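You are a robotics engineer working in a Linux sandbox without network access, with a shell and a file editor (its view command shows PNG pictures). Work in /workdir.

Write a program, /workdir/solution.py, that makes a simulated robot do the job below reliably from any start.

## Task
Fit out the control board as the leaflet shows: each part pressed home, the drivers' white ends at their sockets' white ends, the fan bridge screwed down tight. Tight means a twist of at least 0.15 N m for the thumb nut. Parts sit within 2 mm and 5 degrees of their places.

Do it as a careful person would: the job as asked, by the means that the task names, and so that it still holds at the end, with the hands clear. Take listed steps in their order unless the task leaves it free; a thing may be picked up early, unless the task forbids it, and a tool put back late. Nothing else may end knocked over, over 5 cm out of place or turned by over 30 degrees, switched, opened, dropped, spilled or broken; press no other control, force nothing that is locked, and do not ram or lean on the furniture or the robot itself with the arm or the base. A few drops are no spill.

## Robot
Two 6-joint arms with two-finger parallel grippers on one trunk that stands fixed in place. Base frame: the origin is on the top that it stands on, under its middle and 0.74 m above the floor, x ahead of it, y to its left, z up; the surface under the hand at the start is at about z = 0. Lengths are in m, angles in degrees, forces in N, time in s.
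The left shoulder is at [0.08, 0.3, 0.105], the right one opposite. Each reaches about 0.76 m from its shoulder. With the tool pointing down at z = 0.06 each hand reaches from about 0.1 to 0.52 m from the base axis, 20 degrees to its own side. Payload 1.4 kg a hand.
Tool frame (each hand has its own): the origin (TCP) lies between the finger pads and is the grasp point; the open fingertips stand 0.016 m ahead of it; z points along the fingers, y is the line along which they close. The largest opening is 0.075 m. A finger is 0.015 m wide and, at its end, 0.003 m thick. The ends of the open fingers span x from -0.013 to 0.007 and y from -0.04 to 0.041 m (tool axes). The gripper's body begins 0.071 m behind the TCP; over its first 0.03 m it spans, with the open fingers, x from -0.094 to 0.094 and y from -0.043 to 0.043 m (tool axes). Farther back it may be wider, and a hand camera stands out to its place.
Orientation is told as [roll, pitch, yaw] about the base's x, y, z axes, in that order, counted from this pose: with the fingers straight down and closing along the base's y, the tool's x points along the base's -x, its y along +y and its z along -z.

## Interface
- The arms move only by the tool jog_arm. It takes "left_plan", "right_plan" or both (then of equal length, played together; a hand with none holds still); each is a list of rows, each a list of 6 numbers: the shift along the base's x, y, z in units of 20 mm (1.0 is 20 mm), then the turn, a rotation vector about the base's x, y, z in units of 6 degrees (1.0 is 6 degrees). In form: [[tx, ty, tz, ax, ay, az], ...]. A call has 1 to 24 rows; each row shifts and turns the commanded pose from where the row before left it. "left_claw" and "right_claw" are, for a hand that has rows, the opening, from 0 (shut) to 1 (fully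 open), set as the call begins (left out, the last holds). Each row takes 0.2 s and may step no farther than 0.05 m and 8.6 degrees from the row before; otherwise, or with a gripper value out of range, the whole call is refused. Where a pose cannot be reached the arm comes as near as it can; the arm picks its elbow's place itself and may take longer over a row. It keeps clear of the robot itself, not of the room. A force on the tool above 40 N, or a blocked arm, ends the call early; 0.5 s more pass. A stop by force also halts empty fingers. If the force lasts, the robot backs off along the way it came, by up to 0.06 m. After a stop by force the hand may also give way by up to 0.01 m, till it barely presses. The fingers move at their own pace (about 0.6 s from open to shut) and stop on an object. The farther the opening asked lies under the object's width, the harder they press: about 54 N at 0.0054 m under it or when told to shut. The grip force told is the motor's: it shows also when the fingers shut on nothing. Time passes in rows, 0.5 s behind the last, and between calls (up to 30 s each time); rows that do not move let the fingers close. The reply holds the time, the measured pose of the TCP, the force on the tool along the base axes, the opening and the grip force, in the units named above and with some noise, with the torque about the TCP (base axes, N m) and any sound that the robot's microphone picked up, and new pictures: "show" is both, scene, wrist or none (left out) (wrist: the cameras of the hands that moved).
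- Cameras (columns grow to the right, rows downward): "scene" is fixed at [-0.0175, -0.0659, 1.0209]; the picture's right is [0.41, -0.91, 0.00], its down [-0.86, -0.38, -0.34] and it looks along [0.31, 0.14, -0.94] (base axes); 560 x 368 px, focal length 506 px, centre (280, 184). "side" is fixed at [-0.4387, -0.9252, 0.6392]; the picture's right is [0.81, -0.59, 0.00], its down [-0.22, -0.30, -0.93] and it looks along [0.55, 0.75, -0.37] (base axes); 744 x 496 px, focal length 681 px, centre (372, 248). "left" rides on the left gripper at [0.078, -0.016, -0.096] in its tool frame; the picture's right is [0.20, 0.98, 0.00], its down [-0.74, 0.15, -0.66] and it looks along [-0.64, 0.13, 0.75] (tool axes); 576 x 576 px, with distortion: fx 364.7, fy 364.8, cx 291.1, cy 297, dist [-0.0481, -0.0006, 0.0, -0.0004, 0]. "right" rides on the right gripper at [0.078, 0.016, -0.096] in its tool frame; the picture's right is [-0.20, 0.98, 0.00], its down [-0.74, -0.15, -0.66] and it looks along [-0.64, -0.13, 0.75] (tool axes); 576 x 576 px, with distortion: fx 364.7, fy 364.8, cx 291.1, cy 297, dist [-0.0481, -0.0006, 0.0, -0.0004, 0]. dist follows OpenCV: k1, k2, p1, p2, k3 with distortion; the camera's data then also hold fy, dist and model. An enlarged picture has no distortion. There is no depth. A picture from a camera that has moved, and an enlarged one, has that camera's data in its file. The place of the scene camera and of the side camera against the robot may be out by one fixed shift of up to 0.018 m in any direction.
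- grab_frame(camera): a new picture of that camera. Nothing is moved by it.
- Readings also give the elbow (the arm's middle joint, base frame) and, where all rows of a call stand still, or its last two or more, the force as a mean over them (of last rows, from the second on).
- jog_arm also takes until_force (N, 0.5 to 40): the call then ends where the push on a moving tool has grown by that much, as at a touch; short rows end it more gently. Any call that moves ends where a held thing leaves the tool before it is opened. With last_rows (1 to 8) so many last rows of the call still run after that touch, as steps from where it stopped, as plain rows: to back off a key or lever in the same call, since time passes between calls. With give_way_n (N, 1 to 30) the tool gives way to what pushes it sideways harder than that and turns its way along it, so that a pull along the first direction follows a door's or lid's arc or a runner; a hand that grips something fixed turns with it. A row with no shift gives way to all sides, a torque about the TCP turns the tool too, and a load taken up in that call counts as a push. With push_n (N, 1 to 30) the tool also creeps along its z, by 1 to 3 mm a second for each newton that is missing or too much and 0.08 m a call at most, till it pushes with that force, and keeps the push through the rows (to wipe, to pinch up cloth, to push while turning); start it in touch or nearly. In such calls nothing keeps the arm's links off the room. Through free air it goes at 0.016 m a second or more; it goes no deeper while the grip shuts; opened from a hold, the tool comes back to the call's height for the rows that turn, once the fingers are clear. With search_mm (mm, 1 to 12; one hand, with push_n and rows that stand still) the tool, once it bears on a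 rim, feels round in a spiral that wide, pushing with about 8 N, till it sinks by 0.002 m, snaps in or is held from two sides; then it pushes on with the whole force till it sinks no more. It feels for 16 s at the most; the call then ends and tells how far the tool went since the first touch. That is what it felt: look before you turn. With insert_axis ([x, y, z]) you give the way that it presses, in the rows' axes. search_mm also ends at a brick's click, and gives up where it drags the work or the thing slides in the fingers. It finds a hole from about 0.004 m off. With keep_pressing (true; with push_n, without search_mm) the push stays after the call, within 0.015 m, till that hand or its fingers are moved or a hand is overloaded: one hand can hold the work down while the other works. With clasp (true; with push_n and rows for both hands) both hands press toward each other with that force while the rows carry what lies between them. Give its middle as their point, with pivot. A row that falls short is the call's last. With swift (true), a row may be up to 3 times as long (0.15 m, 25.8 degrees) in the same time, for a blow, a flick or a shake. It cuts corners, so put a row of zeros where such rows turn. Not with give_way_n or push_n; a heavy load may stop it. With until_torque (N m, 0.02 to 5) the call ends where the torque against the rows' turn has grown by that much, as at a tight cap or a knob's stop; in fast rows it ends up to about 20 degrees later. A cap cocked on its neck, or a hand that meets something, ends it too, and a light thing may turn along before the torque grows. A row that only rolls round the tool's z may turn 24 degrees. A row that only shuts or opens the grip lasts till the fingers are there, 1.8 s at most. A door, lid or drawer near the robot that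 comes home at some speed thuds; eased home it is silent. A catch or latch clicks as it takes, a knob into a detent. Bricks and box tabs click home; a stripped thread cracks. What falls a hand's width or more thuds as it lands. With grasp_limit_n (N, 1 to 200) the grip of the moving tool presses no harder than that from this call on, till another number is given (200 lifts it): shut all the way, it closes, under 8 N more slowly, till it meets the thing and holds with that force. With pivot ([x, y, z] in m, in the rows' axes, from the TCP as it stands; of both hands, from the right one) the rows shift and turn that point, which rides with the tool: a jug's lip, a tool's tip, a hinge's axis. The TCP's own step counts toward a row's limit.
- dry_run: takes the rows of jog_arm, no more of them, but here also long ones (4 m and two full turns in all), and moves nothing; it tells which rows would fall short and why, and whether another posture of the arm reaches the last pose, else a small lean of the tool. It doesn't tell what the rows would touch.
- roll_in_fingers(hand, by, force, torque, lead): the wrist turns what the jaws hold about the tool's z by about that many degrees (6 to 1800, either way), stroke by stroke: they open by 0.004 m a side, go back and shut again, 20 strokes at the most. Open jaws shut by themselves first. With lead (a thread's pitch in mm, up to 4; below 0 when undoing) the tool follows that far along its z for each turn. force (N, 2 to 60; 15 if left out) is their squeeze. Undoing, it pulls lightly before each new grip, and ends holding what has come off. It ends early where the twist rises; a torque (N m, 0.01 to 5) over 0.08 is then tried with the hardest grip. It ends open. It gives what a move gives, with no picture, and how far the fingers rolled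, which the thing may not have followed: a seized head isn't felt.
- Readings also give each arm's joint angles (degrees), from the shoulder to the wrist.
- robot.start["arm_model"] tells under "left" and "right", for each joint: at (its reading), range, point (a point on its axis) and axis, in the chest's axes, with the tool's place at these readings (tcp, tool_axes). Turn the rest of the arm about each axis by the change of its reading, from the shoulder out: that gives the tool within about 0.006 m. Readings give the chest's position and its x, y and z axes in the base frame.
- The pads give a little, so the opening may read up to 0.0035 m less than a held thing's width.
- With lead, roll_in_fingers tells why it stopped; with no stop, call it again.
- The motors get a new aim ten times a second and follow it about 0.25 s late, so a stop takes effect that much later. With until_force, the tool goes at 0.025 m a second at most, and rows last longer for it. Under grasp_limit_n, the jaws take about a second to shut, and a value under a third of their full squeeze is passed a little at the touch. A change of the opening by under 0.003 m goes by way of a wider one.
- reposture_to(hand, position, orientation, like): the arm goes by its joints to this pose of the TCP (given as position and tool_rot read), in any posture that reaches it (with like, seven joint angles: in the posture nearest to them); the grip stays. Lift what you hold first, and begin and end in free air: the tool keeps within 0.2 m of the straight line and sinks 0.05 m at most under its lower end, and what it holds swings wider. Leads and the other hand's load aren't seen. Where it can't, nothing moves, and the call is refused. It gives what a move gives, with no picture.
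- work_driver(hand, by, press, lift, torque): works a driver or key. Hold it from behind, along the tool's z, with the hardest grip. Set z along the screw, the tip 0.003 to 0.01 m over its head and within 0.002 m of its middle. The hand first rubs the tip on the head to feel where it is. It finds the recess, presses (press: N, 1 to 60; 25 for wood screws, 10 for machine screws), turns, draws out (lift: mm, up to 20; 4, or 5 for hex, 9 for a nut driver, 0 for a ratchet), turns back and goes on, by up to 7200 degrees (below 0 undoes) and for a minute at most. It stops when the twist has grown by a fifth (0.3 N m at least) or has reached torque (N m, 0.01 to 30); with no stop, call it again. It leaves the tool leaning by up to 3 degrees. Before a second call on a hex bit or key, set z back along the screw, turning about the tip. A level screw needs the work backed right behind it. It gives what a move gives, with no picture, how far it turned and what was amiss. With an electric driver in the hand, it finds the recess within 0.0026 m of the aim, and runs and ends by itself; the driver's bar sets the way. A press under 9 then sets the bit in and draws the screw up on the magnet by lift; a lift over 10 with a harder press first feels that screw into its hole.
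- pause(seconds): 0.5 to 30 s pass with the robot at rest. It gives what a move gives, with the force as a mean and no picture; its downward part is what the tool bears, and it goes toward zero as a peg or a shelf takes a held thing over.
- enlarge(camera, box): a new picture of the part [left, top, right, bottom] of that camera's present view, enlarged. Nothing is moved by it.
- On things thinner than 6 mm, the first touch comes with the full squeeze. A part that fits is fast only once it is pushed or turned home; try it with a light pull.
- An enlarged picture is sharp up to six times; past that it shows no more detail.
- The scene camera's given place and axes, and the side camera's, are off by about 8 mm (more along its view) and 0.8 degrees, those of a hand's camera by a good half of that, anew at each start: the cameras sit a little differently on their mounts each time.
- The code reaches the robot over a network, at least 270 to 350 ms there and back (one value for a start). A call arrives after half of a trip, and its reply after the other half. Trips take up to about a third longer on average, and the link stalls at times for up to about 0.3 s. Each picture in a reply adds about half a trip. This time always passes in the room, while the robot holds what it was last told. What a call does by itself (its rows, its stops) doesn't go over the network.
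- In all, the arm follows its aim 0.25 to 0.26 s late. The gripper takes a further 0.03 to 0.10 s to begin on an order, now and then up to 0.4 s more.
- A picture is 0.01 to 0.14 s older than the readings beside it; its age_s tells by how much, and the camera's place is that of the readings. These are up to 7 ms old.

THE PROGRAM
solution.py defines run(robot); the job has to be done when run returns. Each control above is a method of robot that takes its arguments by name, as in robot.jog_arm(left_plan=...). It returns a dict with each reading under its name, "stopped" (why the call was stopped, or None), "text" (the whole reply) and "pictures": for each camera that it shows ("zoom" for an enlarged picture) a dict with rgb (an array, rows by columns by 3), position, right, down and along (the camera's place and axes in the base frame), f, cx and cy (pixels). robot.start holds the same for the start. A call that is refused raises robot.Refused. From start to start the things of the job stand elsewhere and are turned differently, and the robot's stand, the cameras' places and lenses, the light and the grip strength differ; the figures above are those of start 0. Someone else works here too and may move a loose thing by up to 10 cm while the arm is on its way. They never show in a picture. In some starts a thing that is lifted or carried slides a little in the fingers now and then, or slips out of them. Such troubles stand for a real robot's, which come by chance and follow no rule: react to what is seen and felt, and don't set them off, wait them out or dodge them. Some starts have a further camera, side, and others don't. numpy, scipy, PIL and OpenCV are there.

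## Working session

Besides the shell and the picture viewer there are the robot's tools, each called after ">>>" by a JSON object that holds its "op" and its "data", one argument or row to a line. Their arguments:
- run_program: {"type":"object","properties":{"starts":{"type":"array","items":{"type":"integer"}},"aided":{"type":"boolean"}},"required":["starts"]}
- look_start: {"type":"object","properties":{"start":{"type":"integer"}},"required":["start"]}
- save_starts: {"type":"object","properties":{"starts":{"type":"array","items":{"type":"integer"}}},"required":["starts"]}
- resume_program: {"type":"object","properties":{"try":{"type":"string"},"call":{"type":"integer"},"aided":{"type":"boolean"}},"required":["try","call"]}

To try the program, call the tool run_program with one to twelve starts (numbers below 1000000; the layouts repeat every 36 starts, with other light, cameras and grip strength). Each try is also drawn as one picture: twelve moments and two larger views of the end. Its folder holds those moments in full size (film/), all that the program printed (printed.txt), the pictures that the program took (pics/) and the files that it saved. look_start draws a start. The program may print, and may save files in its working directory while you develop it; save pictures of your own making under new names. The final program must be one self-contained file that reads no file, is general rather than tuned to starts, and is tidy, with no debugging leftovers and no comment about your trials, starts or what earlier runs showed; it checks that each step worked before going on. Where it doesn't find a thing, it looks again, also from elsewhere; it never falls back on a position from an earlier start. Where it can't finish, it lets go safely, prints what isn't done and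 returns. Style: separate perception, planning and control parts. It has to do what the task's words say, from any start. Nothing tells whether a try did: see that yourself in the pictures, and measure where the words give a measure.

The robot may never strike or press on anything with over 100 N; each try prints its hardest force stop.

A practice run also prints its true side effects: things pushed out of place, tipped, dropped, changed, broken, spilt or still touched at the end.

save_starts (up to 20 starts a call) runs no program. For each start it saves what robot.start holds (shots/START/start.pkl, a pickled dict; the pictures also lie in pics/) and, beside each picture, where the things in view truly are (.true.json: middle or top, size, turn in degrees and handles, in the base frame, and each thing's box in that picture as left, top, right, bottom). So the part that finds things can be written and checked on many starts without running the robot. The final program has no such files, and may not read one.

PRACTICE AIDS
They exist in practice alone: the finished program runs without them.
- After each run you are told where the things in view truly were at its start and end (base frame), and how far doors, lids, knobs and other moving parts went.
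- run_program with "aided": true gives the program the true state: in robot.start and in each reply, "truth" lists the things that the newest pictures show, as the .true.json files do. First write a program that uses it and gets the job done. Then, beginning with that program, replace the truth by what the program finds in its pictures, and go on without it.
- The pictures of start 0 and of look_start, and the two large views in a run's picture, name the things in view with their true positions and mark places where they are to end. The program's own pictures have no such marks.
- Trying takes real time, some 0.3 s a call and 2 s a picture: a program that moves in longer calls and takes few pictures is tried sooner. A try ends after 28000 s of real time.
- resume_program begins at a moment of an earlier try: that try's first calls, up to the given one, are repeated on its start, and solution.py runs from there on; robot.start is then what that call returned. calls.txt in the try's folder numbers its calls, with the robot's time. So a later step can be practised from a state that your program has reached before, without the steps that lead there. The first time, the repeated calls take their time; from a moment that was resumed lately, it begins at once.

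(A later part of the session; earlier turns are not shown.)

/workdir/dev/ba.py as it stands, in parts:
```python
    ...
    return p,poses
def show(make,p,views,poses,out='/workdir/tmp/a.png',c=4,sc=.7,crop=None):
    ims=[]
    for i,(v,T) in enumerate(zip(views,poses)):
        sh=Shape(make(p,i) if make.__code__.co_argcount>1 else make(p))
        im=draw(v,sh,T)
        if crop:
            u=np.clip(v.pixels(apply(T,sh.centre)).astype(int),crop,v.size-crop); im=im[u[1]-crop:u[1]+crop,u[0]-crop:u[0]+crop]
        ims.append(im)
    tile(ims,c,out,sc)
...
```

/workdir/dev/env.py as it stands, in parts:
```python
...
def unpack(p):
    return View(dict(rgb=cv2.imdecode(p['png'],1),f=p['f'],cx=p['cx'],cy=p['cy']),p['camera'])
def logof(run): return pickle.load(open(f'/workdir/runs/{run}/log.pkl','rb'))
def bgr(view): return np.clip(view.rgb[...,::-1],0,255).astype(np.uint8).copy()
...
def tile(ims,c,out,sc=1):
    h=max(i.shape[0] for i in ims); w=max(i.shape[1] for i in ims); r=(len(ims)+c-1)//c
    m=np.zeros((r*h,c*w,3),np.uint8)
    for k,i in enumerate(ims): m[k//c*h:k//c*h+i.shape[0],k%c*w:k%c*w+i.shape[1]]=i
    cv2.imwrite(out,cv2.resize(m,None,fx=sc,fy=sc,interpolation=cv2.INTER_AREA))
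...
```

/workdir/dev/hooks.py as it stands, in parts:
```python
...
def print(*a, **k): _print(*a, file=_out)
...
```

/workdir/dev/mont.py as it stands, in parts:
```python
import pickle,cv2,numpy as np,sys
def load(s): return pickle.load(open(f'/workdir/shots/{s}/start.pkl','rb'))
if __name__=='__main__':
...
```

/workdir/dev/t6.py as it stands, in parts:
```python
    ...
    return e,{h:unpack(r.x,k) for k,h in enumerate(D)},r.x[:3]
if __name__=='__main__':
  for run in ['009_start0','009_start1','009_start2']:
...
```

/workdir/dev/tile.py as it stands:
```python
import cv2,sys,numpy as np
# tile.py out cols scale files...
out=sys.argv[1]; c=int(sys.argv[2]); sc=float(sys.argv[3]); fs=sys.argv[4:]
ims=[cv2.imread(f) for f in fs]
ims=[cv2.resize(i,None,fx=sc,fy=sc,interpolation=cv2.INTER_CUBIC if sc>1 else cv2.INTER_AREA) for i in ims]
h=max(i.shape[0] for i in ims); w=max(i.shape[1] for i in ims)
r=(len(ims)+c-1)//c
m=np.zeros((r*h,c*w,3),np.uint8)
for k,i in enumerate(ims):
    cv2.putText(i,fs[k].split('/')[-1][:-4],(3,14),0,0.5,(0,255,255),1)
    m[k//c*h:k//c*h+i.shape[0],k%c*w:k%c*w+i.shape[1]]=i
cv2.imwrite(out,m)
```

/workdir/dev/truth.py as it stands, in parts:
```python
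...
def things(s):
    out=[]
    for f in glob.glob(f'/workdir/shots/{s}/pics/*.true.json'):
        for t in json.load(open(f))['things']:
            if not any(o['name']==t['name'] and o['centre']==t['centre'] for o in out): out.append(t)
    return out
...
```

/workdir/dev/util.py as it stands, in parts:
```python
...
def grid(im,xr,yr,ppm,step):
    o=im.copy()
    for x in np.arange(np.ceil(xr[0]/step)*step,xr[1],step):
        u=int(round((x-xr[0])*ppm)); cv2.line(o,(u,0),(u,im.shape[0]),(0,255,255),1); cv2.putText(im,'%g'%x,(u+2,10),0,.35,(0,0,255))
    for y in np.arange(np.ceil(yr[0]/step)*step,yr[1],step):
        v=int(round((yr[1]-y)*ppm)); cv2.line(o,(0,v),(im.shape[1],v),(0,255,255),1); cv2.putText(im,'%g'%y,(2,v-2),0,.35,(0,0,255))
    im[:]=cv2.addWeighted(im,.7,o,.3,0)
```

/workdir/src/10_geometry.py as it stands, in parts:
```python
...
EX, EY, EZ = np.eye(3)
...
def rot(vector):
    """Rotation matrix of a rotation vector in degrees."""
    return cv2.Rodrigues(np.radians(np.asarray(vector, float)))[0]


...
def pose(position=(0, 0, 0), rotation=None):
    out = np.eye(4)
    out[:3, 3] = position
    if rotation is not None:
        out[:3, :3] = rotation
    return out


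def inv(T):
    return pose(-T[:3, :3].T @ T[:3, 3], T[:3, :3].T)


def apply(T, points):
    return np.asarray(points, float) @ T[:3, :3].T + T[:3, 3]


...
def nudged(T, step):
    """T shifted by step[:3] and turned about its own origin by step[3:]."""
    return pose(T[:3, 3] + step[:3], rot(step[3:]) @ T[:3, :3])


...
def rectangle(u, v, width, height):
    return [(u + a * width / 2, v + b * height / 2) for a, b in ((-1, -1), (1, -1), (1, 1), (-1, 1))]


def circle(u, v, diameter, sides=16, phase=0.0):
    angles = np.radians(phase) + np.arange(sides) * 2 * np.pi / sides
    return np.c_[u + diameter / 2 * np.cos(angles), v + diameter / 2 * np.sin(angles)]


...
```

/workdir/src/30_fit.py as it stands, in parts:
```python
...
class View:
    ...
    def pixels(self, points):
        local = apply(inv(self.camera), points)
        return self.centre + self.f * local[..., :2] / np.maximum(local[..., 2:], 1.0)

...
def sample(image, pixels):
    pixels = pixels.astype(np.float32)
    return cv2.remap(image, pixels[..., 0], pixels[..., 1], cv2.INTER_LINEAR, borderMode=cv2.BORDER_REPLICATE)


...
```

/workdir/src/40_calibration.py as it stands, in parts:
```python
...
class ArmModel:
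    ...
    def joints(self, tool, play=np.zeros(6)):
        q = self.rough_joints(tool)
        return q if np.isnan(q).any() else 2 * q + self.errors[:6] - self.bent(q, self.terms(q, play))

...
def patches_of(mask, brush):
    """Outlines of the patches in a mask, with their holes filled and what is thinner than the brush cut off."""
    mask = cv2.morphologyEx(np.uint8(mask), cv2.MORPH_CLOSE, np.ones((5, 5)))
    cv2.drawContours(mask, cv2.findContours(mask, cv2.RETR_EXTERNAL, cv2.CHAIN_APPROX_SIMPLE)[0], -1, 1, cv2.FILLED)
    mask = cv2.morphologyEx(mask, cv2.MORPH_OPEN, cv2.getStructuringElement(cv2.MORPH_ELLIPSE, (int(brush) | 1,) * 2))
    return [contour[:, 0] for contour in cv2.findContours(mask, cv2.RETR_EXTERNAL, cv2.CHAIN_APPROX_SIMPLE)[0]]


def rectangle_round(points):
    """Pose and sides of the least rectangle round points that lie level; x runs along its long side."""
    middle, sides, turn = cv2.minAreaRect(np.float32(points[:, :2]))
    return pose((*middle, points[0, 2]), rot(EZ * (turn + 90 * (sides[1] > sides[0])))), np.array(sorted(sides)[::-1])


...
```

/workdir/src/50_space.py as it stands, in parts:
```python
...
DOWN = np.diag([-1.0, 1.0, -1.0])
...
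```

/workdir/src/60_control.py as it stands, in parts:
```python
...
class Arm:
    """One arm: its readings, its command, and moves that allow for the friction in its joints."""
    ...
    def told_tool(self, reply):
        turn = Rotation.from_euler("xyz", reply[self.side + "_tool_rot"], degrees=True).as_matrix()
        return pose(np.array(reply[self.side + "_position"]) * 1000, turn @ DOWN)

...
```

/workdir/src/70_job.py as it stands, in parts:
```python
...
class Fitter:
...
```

View /workdir/start0/pics/000_scene.png

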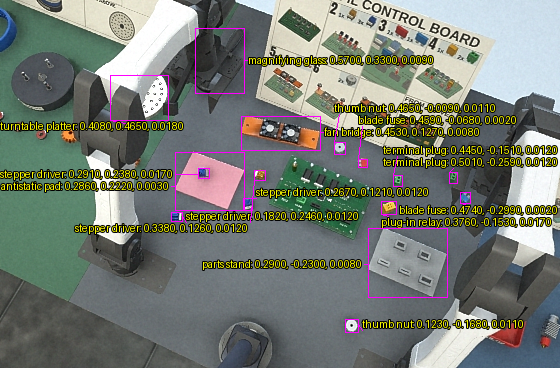

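```bash
cd /workdir; cat > dev/t11.py <<'E'
exec(open('/workdir/dev/env.py').read())
L=logof('012_start2')
for tag,k in L:
    if tag=='call' and 55<=k['n']<=64:
        r=k['reply']; print(k['n'],k['name'],{a:(b if 'plan' not in a else len(b)) for a,b in k['args'].items()}, r.get('clock'), r.get('left_position'), r.get('left_contact_force'), r.get('left_finger_gap'), r.get('left_grasp_force'), r.get('left_torque'))
E
python3 dev/t11.py; sed -n 55,66p runs/012_start2/calls.txt | cut -c1-200; python3 dev/tile.py tmp/a.png 3 0.7 runs/012_start2/o001_refit.jpg runs/012_start2/o002_refit.jpg runs/012_start0/o001_refit.jpg; ls runs/012_start2/film
```

```text
55 enlarge {'camera': 'left', 'box': [230, 164, 345, 279]} None None None None None None
56 jog_arm {'left_plan': 4} 147.8 [0.1915, 0.0706, 0.0421] [0.7, -1.2, -1.3] 0.0264 0.0 [0.05, 0.0, -0.01]
57 jog_arm {'left_plan': 4} 149.5 [0.1908, 0.0681, 0.0459] [-0.8, 2.6, -0.5] 0.0264 0.0 [0.01, 0.05, -0.02]
58 jog_arm {'left_plan': 8} 151.9 [0.1916, 0.0684, 0.0268] [1.5, -4.9, 0.0] 0.0264 0.0 [0.04, 0.01, 0.02]
59 jog_arm {'left_plan': 4} 153.6 [0.1918, 0.0676, 0.0294] [-1.0, 1.4, 0.2] 0.0264 0.0 [-0.01, -0.01, 0.02]
60 jog_arm {'left_plan': 4} 155.3 [0.191, 0.0693, 0.024] [0.2, 0.3, -0.3] 0.0264 0.1 [0.0, -0.02, -0.04]
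61 jog_arm {'left_plan': 2, 'left_claw': 0.0} 156.5 [0.1922, 0.0675, 0.0286] [-1.1, -0.7, 1.7] 0.014 52.9 [0.0, 0.0, 0.0]
62 jog_arm {'left_plan': 2, 'left_claw': 0.5333333333333333} 158.0 [0.1924, 0.0677, 0.0286] [-1.1, 0.8, 1.0] 0.04 0.1 [-0.01, -0.04, 0.03]
63 reposture_to {'hand': 'left', 'position': [0.19241550319121453, 0.06766308175878208, 0.07360347133892105], 'orientation': [-0.19635037684319487, -1.194996909596273, -148.3000130320321], 'like': [68.90072862719632, 1.32586406176722, 0.0, 114.81263138178818, 63.83945562384851, 88.78503409609642, -79.40195194292582]} 159.1 [0.1915, 0.069, 0.0686] [-0.7, 0.9, -2.8] 0.04 0.0 [-0.06, -0.01, -0.06]
64 jog_arm {'left_plan': 8, 'left_claw': 1.0} 161.7 [0.0916, 0.1498, 0.0744] [-0.3, 3.7, -0.7] 0.075 0.0 [-0.04, 0.0, 0.06]
55 145.8 s enlarge
56 147.8 s jog_arm
57 149.5 s jog_arm
58 151.9 s jog_arm
59 153.6 s jog_arm
60 155.3 s jog_arm
61 156.5 s jog_arm
62 158.0 s jog_arm
63 159.1 s reposture_to
64 161.7 s jog_arm
65 162.1 s enlarge
66 166.5 s jog_arm
00_0s.png
01_21s.png
02_49s.png
03_69s.png
04_91s.png
05_115s.png
06_154s.png
07_192s.png
08_226s.png
09_280s.png
10_366s.png
11_411s.png
```

View /workdir/runs/012_start2/film.png

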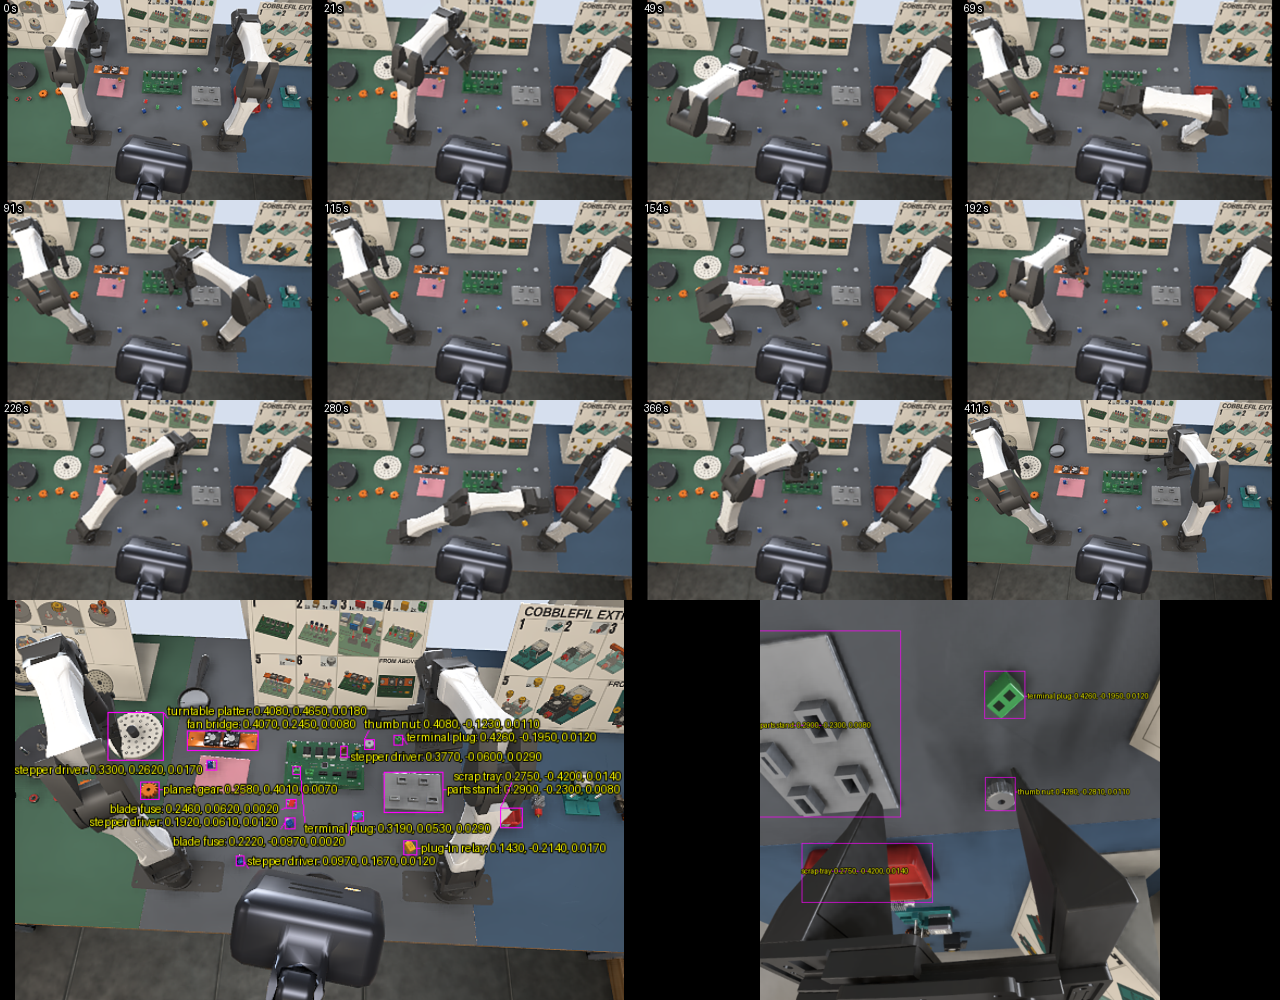

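```bash
cd /workdir; cat > dev/t12.py <<'E'
exec(open('/workdir/dev/env.py').read())
import matplotlib; matplotlib.use('Agg'); import matplotlib.pyplot as plt
def calls(run,s):
    st=pickle.load(open(f'/workdir/shots/{s}/start.pkl','rb')); F=Fitter(NS(start=st)); out=[]
    cmd={}; q={}
    for tag,k in logof(run):
        if tag!='call' or k['name']=='enlarge': continue
        r=k['reply']
        for a in F.arms:
            K=a.kinematics; qn=K.joints(a.told_tool(r))
            if k['name']=='reposture_to' and k['args']['hand']==a.side:
                cmd[a.side]=pose(np.array(k['args']['position'])*1000,Rotation.from_euler('xyz',k['args']['orientation'],degrees=True).as_matrix()@DOWN)
            elif a.side+'_plan' in k['args']:
                T=cmd[a.side]; C=[K.joints(T)]
                for row in k['args'][a.side+'_plan']:
                    T=nudged(T,np.array(row)*Arm.ROW); C.append(K.joints(T))
                cmd[a.side]=T
                out.append(NS(side=a.side,n=k['n'],C=np.array(C),q0=q[a.side],q=qn,force=np.array(r[a.side+'_contact_force']),tool=a.told_tool(r),K=K,gap=r[a.side+'_finger_gap']))
            q[a.side]=qn
    return out
if __name__=='__main__':
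    fig,ax=plt.subplots(4,6,figsize=(20,12))
    for i,s in enumerate((0,1,7,2)):
        cs=calls(f'012_start{s}',s)
        for c in cs:
            if len(c.C)<4 or np.abs(c.C[-1]-c.C[-2]).max()<0.05 or not np.allclose(c.C[-2],c.C[-3],atol=1e-4) or c.force[2]>3: continue
            for j in range(6):
                lead=c.C[-2,j]-c.q[j]; mv=c.q[j]-c.q0[j]
                if abs(mv)>0.04: ax[i,j].plot(np.sign(mv)*np.log10(abs(mv)/0.03),lead,'r.' if c.side=='left' else 'b.')
        for j in range(6): ax[i,j].grid(); ax[i,j].set_ylim(-2,2)
    plt.tight_layout(); plt.savefig('/workdir/tmp/a.png',dpi=70)
E
python3 dev/t12.py
```

```text
Traceback (most recent call last):
  File "/workdir/dev/t12.py", line 2, in <module>
    import matplotlib; matplotlib.use('Agg'); import matplotlib.pyplot as plt
    ^^^^^^^^^^^^^^^^^
ModuleNotFoundError: No module named 'matplotlib'
```

View /workdir/tmp/a.png

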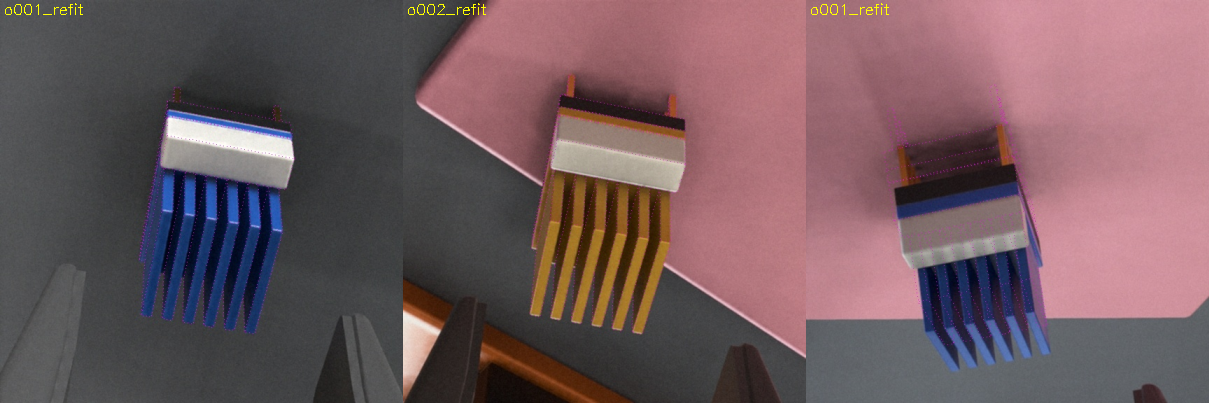

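```bash
cd /workdir; cat >> dev/env.py <<'E'
def scatter(series,xr,yr,size=(300,230),xstep=1,ystep=0.5,title=''):
    im=np.full((size[1],size[0],3),255,np.uint8)
    X=lambda x:int((x-xr[0])/(xr[1]-xr[0])*(size[0]-1)); Y=lambda y:int((yr[1]-y)/(yr[1]-yr[0])*(size[1]-1))
    for x in np.arange(np.ceil(xr[0]/xstep)*xstep,xr[1],xstep): cv2.line(im,(X(x),0),(X(x),size[1]),(210,210,210) if abs(x)>1e-9 else (90,90,90))
    for y in np.arange(np.ceil(yr[0]/ystep)*ystep,yr[1],ystep): cv2.line(im,(0,Y(y)),(size[0],Y(y)),(210,210,210) if abs(y)>1e-9 else (90,90,90))
    for pts,col in series:
        for x,y in pts:
            if np.isfinite(x+y): cv2.circle(im,(X(x),Y(y)),2,col,-1)
    cv2.putText(im,title,(3,12),0,0.45,(0,0,0)); cv2.rectangle(im,(0,0),(size[0]-1,size[1]-1),(0,0,0))
    return im
E
python3 - <<'E'
import re
s=open('/workdir/dev/t12.py').read()
s=s.replace("import matplotlib; matplotlib.use('Agg'); import matplotlib.pyplot as plt\n","")
s=s[:s.index("if __name__")]+'''if __name__=='__main__':
    ims=[]
    for i,s in enumerate((0,1,7,2)):
        cs=calls(f'012_start{s}',s); P={(j,sd):[] for j in range(6) for sd in('left','right')}
        for c in cs:
            if len(c.C)<4 or np.abs(c.C[-1]-c.C[-2]).max()<0.05 or not np.allclose(c.C[-2],c.C[-3],atol=1e-4) or c.force[2]>3: continue
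            for j in range(6):
                lead=c.C[-2,j]-c.q[j]; mv=c.q[j]-c.q0[j]
                if abs(mv)>0.04: P[j,c.side].append((np.sign(mv)*np.log10(abs(mv)/0.03),lead))
        ims+=[scatter([(P[j,'left'],(0,0,255)),(P[j,'right'],(255,0,0))],(-3,3),(-1.8,1.8),(260,250),title=f's{s} J{j+1}') for j in range(6)]
    tile(ims,6,'/workdir/tmp/a.png')
'''
open('/workdir/dev/t12.py','w').write(s)
E
python3 dev/t12.py
```

```text
(no output)
```

View /workdir/tmp/a.png

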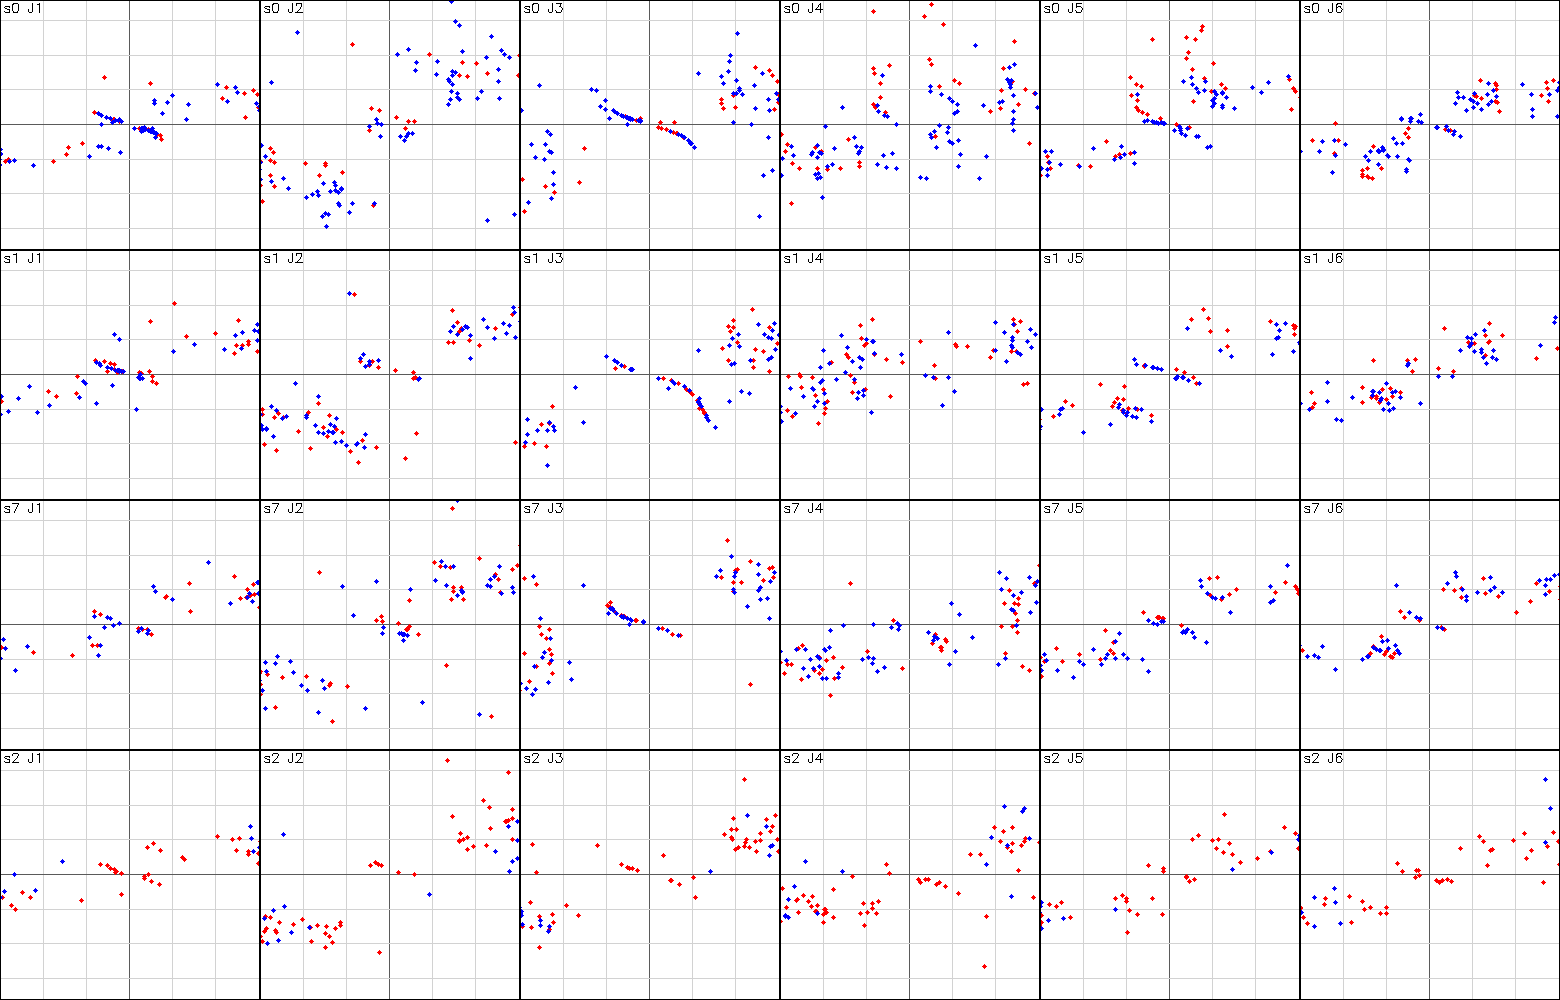

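```bash
cd /workdir; cat > dev/t13.py <<'E'
exec(open('/workdir/dev/env.py').read())
L=logof('011_start7')
ims=[]
for tag,k in L:
    if tag=='survey':
        v=unpack(k['view']); ims.append(bgr(v)); print(v.f,v.camera[:3,3],v.camera[:3,2])
tile(ims,4,'/workdir/tmp/a.png',0.75)
E
python3 dev/t13.py; cat dev/truth.py; python3 - <<'E'
import sys; sys.path.insert(0,'/workdir/dev')
from truth import things
import collections
c=collections.defaultdict(list)
for s in range(36):
    for t in things(s): c[t['name']].append(t)
import numpy as np
np.set_printoptions(precision=0,suppress=True)
for n,l in c.items():
    C=np.array([t['centre'] for t in l])*1000
    print(n,len(l),C.min(0),C.max(0),np.array(l[0]['size'])*1000, 'min|y|',np.abs(C[:,1]).min())
E
```

```text
337.9 [ 125.87 -110.29  273.87] [ 0.17 -0.32 -0.93]
337.9 [ 436.09 -147.12  311.63] [-0.17 -0.15 -0.97]
337.9 [ 371.34 -249.85  311.72] [-0.07 -0.35 -0.93]
337.9 [ 226.32 -275.63  218.98] [-0.19 -0.31 -0.93]
337.9 [198.41 126.4  277.2 ] [-0.37  0.   -0.93]
337.9 [373.69 106.22 309.5 ] [-0.14 -0.18 -0.97]
337.9 [371.53 281.12 315.11] [-0.06 -0.22 -0.97]
337.9 [198.54 298.09 217.74] [-0.06 -0.37 -0.93]
import json,glob,numpy as np
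def things(s):
    out=[]
    for f in glob.glob(f'/workdir/shots/{s}/pics/*.true.json'):
        for t in json.load(open(f))['things']:
            if not any(o['name']==t['name'] and o['centre']==t['centre'] for o in out): out.append(t)
    return out
if __name__=='__main__':
    import collections
    allt=collections.defaultdict(list)
    for s in range(36):
        T=things(s)
        c=collections.Counter(t['name'] for t in T)
        print(s, sum(c[k] for k in ['stepper driver','terminal plug','blade fuse','plug-in relay','thumb nut','fan bridge']), [(t['name'][:9],t['centre'],t['yaw'],t['tilt'],t['foot_top_z']) for t in T if t['name'] in ('stepper driver','terminal plug','plug-in relay','thumb nut','fan bridge','blade fuse') and (t['tilt'] not in ((0,) if t['name']!='blade fuse' else (87,)) or t['foot_top_z'][0]>0.001 and t['name']!='stepper driver')])
        for t in T: allt[t['name']].append(t['centre']+[t['yaw'],t['tilt']])
    for k,v in allt.items():
        v=np.array(v); print(k,len(v),v.min(0),v.max(0))
    im=np.full((800,1400,3),255,np.uint8)
    import cv2
    col={'stepper driver':(255,0,0),'terminal plug':(0,160,0),'blade fuse':(0,0,255),'plug-in relay':(0,200,255),'thumb nut':(100,100,100),'fan bridge':(0,100,255),'parts stand':(0,0,0),'antistatic pad':(255,0,255)}
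    P=lambda x,y:(int(700-y*1300),int(780-x*1300))
    for k in col:
        for v in allt[k]:
            cv2.circle(im,P(*v[:2]),5,col[k],-1)
            if k=='fan bridge':
                d=np.array([np.cos(np.radians(v[3])),np.sin(np.radians(v[3]))])*0.086
                cv2.line(im,P(*(np.array(v[:2])+d)),P(*(np.array(v[:2])-d)),col[k],1)
    for x in np.arange(0,0.61,0.1): cv2.line(im,P(x,-.5),P(x,.5),(200,200,200)); cv2.putText(im,f'{x:.1f}',P(x,.52),0,.5,(0,0,0))
    for y in np.arange(-.5,0.51,0.1): cv2.line(im,P(0,y),P(.6,y),(200,200,200)); cv2.putText(im,f'{y:.1f}',P(0,y),0,.5,(0,0,0))
    cv2.circle(im,P(.06,.3),20,(0,0,0));cv2.circle(im,P(.06,-.3),20,(0,0,0))
    cv2.imwrite('/workdir/tmp/a.png',im)
fan bridge 36 [312. 118.   8.] [555. 303.   8.] [172.  44.  15.] min|y| 118.0
stepper driver 144 [ 72. -54.   8.] [477. 351.  18.] [15. 20. 23.] min|y| 1.0
terminal plug 72 [ 103. -357.    6.] [522.  64.  12.] [17. 12. 23.] min|y| 3.0
blade fuse 72 [ 100. -341.    2.] [547. 119.  10.] [19.  5. 19.] min|y| 4.0
plug-in relay 36 [ 122. -338.    8.] [487.  39.  17.] [23. 15. 34.] min|y| 4.0
thumb nut 72 [  81. -355.   11.] [510. 144.  11.] [23. 23. 22.] min|y| 2.0
parts stand 33 [ 240. -259.    8.] [ 417. -221.    8.] [140.  96.  16.] min|y| 221.0
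antistatic pad 24 [193. 168.   3.] [318. 252.   3.] [124.  96.   5.] min|y| 168.0
magnifying glass 36 [520. 330.   9.] [570. 330.   9.] [190.  83.  18.] min|y| 330.0
turntable platter 36 [358. 465.  18.] [408. 465.  18.] [134. 134.  36.] min|y| 465.0
scrap tray 2 [ 275. -420.   14.] [ 275. -420.   14.] [110. 130.  28.] min|y| 420.0
planet gear 13 [258. 401.   7.] [258. 401.   7.] [42. 42. 14.] min|y| 401.0
```

View /workdir/tmp/a.png

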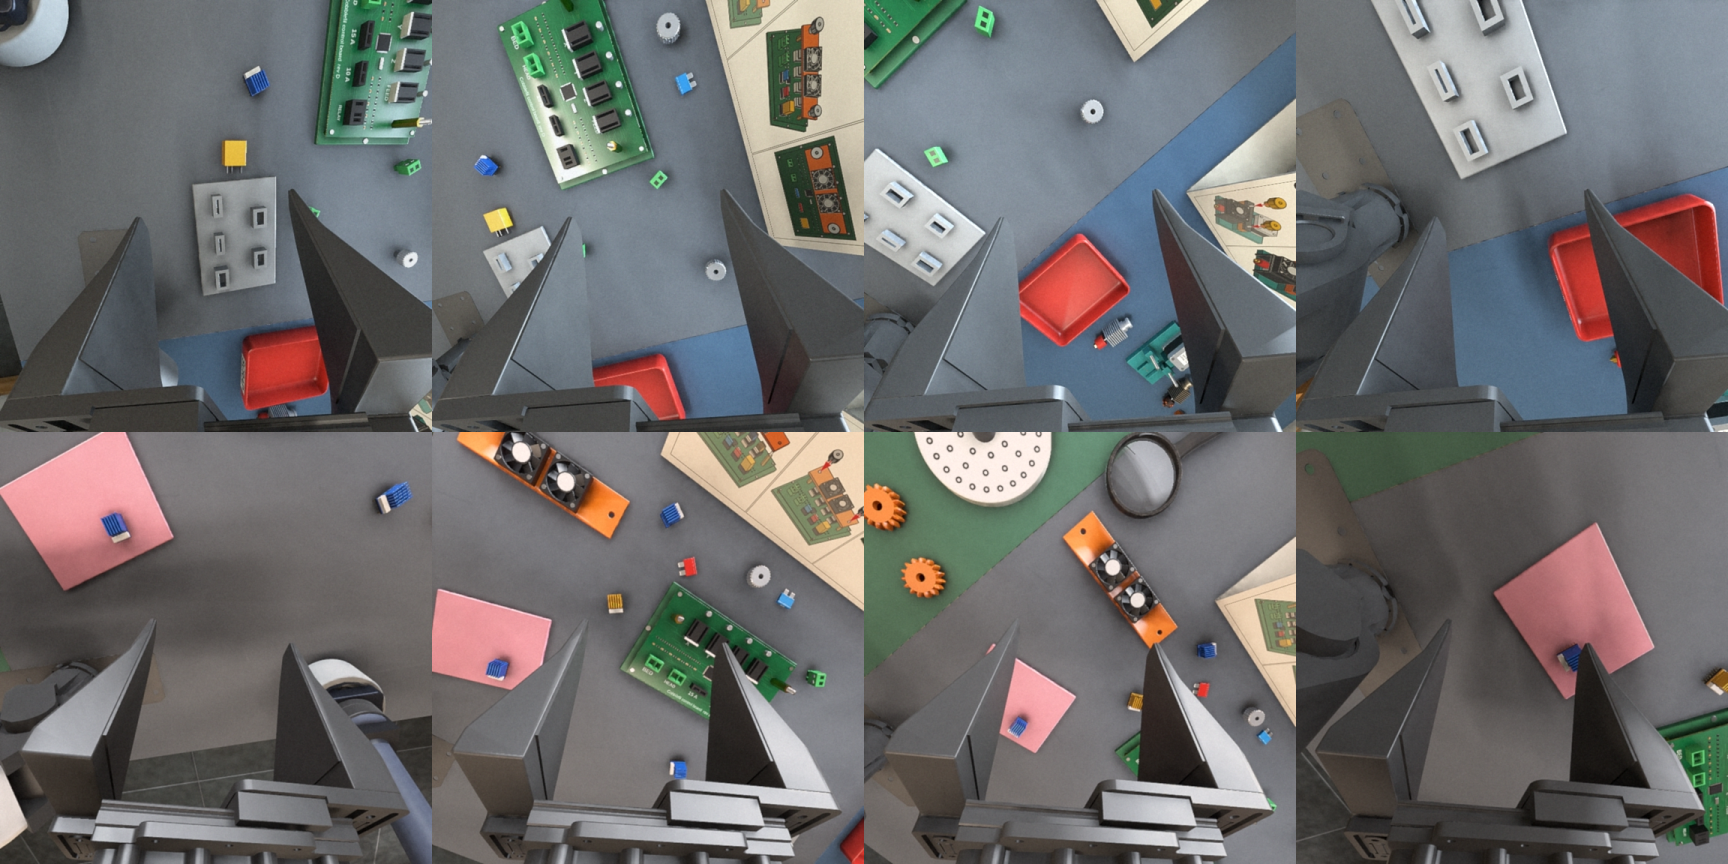

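```bash
cd /workdir; cat > dev/t14.py <<'E'
exec(open('/workdir/dev/env.py').read())
from truth import things
P=('stepper driver','terminal plug','blade fuse','plug-in relay','thumb nut')
for s in range(36):
    T=things(s); out=[]
    B={t['name']:(pose(np.array(t['centre'])*1000,rot(EZ*t['yaw'])),np.array(t['size'])*500) for t in T if t['name'] in('parts stand',)}
    B['board']=(pose((350,-15,10)),np.array([62,98,10.]))
    ps=[t for t in T if t['name'] in P]
    for t in ps:
        c=np.array(t['centre'])*1000
        for n,(W,h) in B.items():
            b=np.abs(apply(inv(W),c))[:2]-h[:2]; d=np.linalg.norm(np.maximum(b,0))+min(b.max(),0)
            if d<16: out.append('%s@%s %.0f t%d z%.0f'%(t['name'].split()[-1],n[-5:],d,t['tilt'],t['foot_top_z'][0]*1000))
    for a,b in itertools.combinations(ps,2):
        d=np.linalg.norm(np.array(a['centre'])[:2]-b['centre'][:2])*1000
        if d<33: out.append('%s-%s %.0f'%(a['name'].split()[-1],b['name'].split()[-1],d))
    odd=['%s t%d'%(t['name'].split()[-1],t['tilt']) for t in ps if (t['tilt']>5 if t['name']!='blade fuse' else abs(t['tilt']-87)>3)]
    print(s,out,odd)
L=logof('011_start7'); V=[unpack(k['view']) for tag,k in L if tag=='survey']
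ims=[]
for v,z in ((V[3],5),(V[3],16),(V[0],16)):
    g=np.stack(np.meshgrid(np.arange(190,330,.25),np.arange(-160,-330,-.25),[z],indexing='ij'),-1)[:,:,0]
    ims.append(np.uint8(sample(v.rgb,v.pixels(g)))[...,::-1])
tile(ims,3,'/workdir/tmp/a.png',0.8)
print([t for t in things(7) if 'stand' in t['name']])
E
python3 dev/t14.py
```

```text
0 [] []
1 ['nut@board 11 t0 z0'] []
2 ['nut@board 10 t0 z0'] []
3 ['fuse@stand 4 t102 z0'] ['driver t93', 'fuse t102', 'relay t90']
4 [] []
5 [] ['driver t180', 'driver t93']
6 [] ['driver t93']
7 [] ['relay t90']
8 [] ['driver t18']
9 ['plug@board 10 t0 z0'] ['driver t93']
10 ['plug@board 13 t90 z0'] ['driver t93', 'plug t90', 'plug t90']
11 ['fuse@stand -33 t87 z4', 'fuse@stand 13 t87 z-1'] []
12 [] []
13 [] ['plug t90']
14 ['nut@board 11 t0 z0'] ['driver t93', 'plug t90']
15 ['nut@board 13 t0 z0'] []
16 [] ['driver t93']
17 [] ['driver t93']
18 ['driver@board -18 t0 z6'] ['driver t18', 'plug t90']
19 ['nut@board 2 t0 z0'] []
20 [] ['driver t93']
21 ['plug@stand -14 t90 z5', 'nut@board 14 t0 z0'] ['plug t90', 'fuse t180']
22 [] []
23 ['plug-plug 29'] ['plug t90']
24 ['driver@board -1 t0 z6'] ['driver t180']
25 [] []
26 ['plug@board 13 t0 z0'] []
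27 ['driver-driver 18'] ['driver t180', 'driver t180']
28 ['fuse@board 5 t118 z0', 'nut@board 7 t0 z0'] ['fuse t118']
29 [] []
30 [] ['driver t93', 'relay t90']
31 [] ['driver t93']
32 ['driver@board -26 t0 z6', 'fuse@stand -17 t87 z4'] ['plug t90']
33 [] []
34 [] []
35 [] ['relay t94']
[]
```

View /workdir/tmp/a.png

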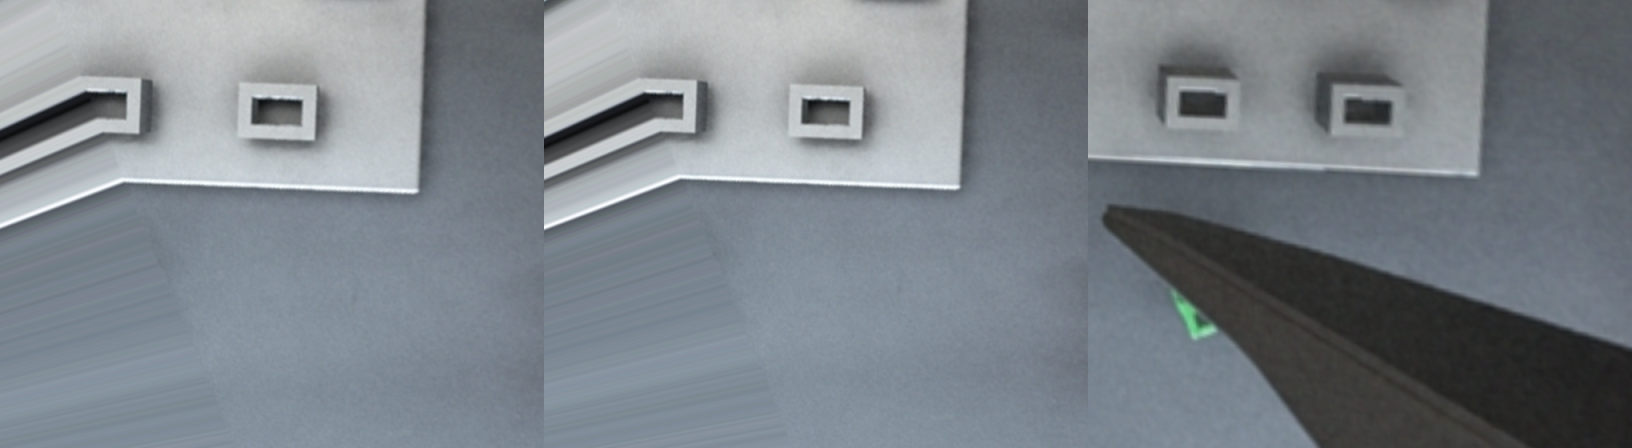

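```bash
cd /workdir; cat > dev/t15.py <<'E'
exec(open('/workdir/dev/env.py').read())
L=logof('011_start7'); V=[unpack(k['view']) for tag,k in L if tag=='survey']
g=np.stack(np.meshgrid(np.arange(120,270,.25),np.arange(-130,-310,-.25),[5],indexing='ij'),-1)[:,:,0]
im=sample(V[0].rgb,V[0].pixels(g)); m=np.uint8(im.mean(-1)>135)
o=max(patches_of(m,21),key=len); W,sides=rectangle_round(g[o[:,1],o[:,0]]); print(W,sides)
ims=[]
for v,z in ((V[0],0),(V[0],11),(V[3],11),(V[2],11)):
    g=np.stack(np.meshgrid(np.arange(-75,75,.2),np.arange(55,-55,-.2),[z]),-1)[:,:,0]
    im=np.uint8(sample(v.rgb,v.pixels(apply(W,g))))[...,::-1].copy()
    for x in range(-70,71,10): cv2.line(im,(int((x+75)*5),0),(int((x+75)*5),550),(0,0,255) if x==0 else (0,200,255))
    for y in range(-50,51,10): cv2.line(im,(0,int((55-y)*5)),(750,int((55-y)*5)),(0,0,255) if y==0 else (0,200,255))
    ims.append(im)
tile(ims,2,'/workdir/tmp/a.png',1)
E
python3 dev/t15.py
```

```text
[[  -0.05   -1.      0.    200.39]
 [   1.     -0.05    0.   -222.59]
 [   0.      0.      1.      5.  ]
 [   0.      0.      0.      1.  ]] [137.76  94.18]
```

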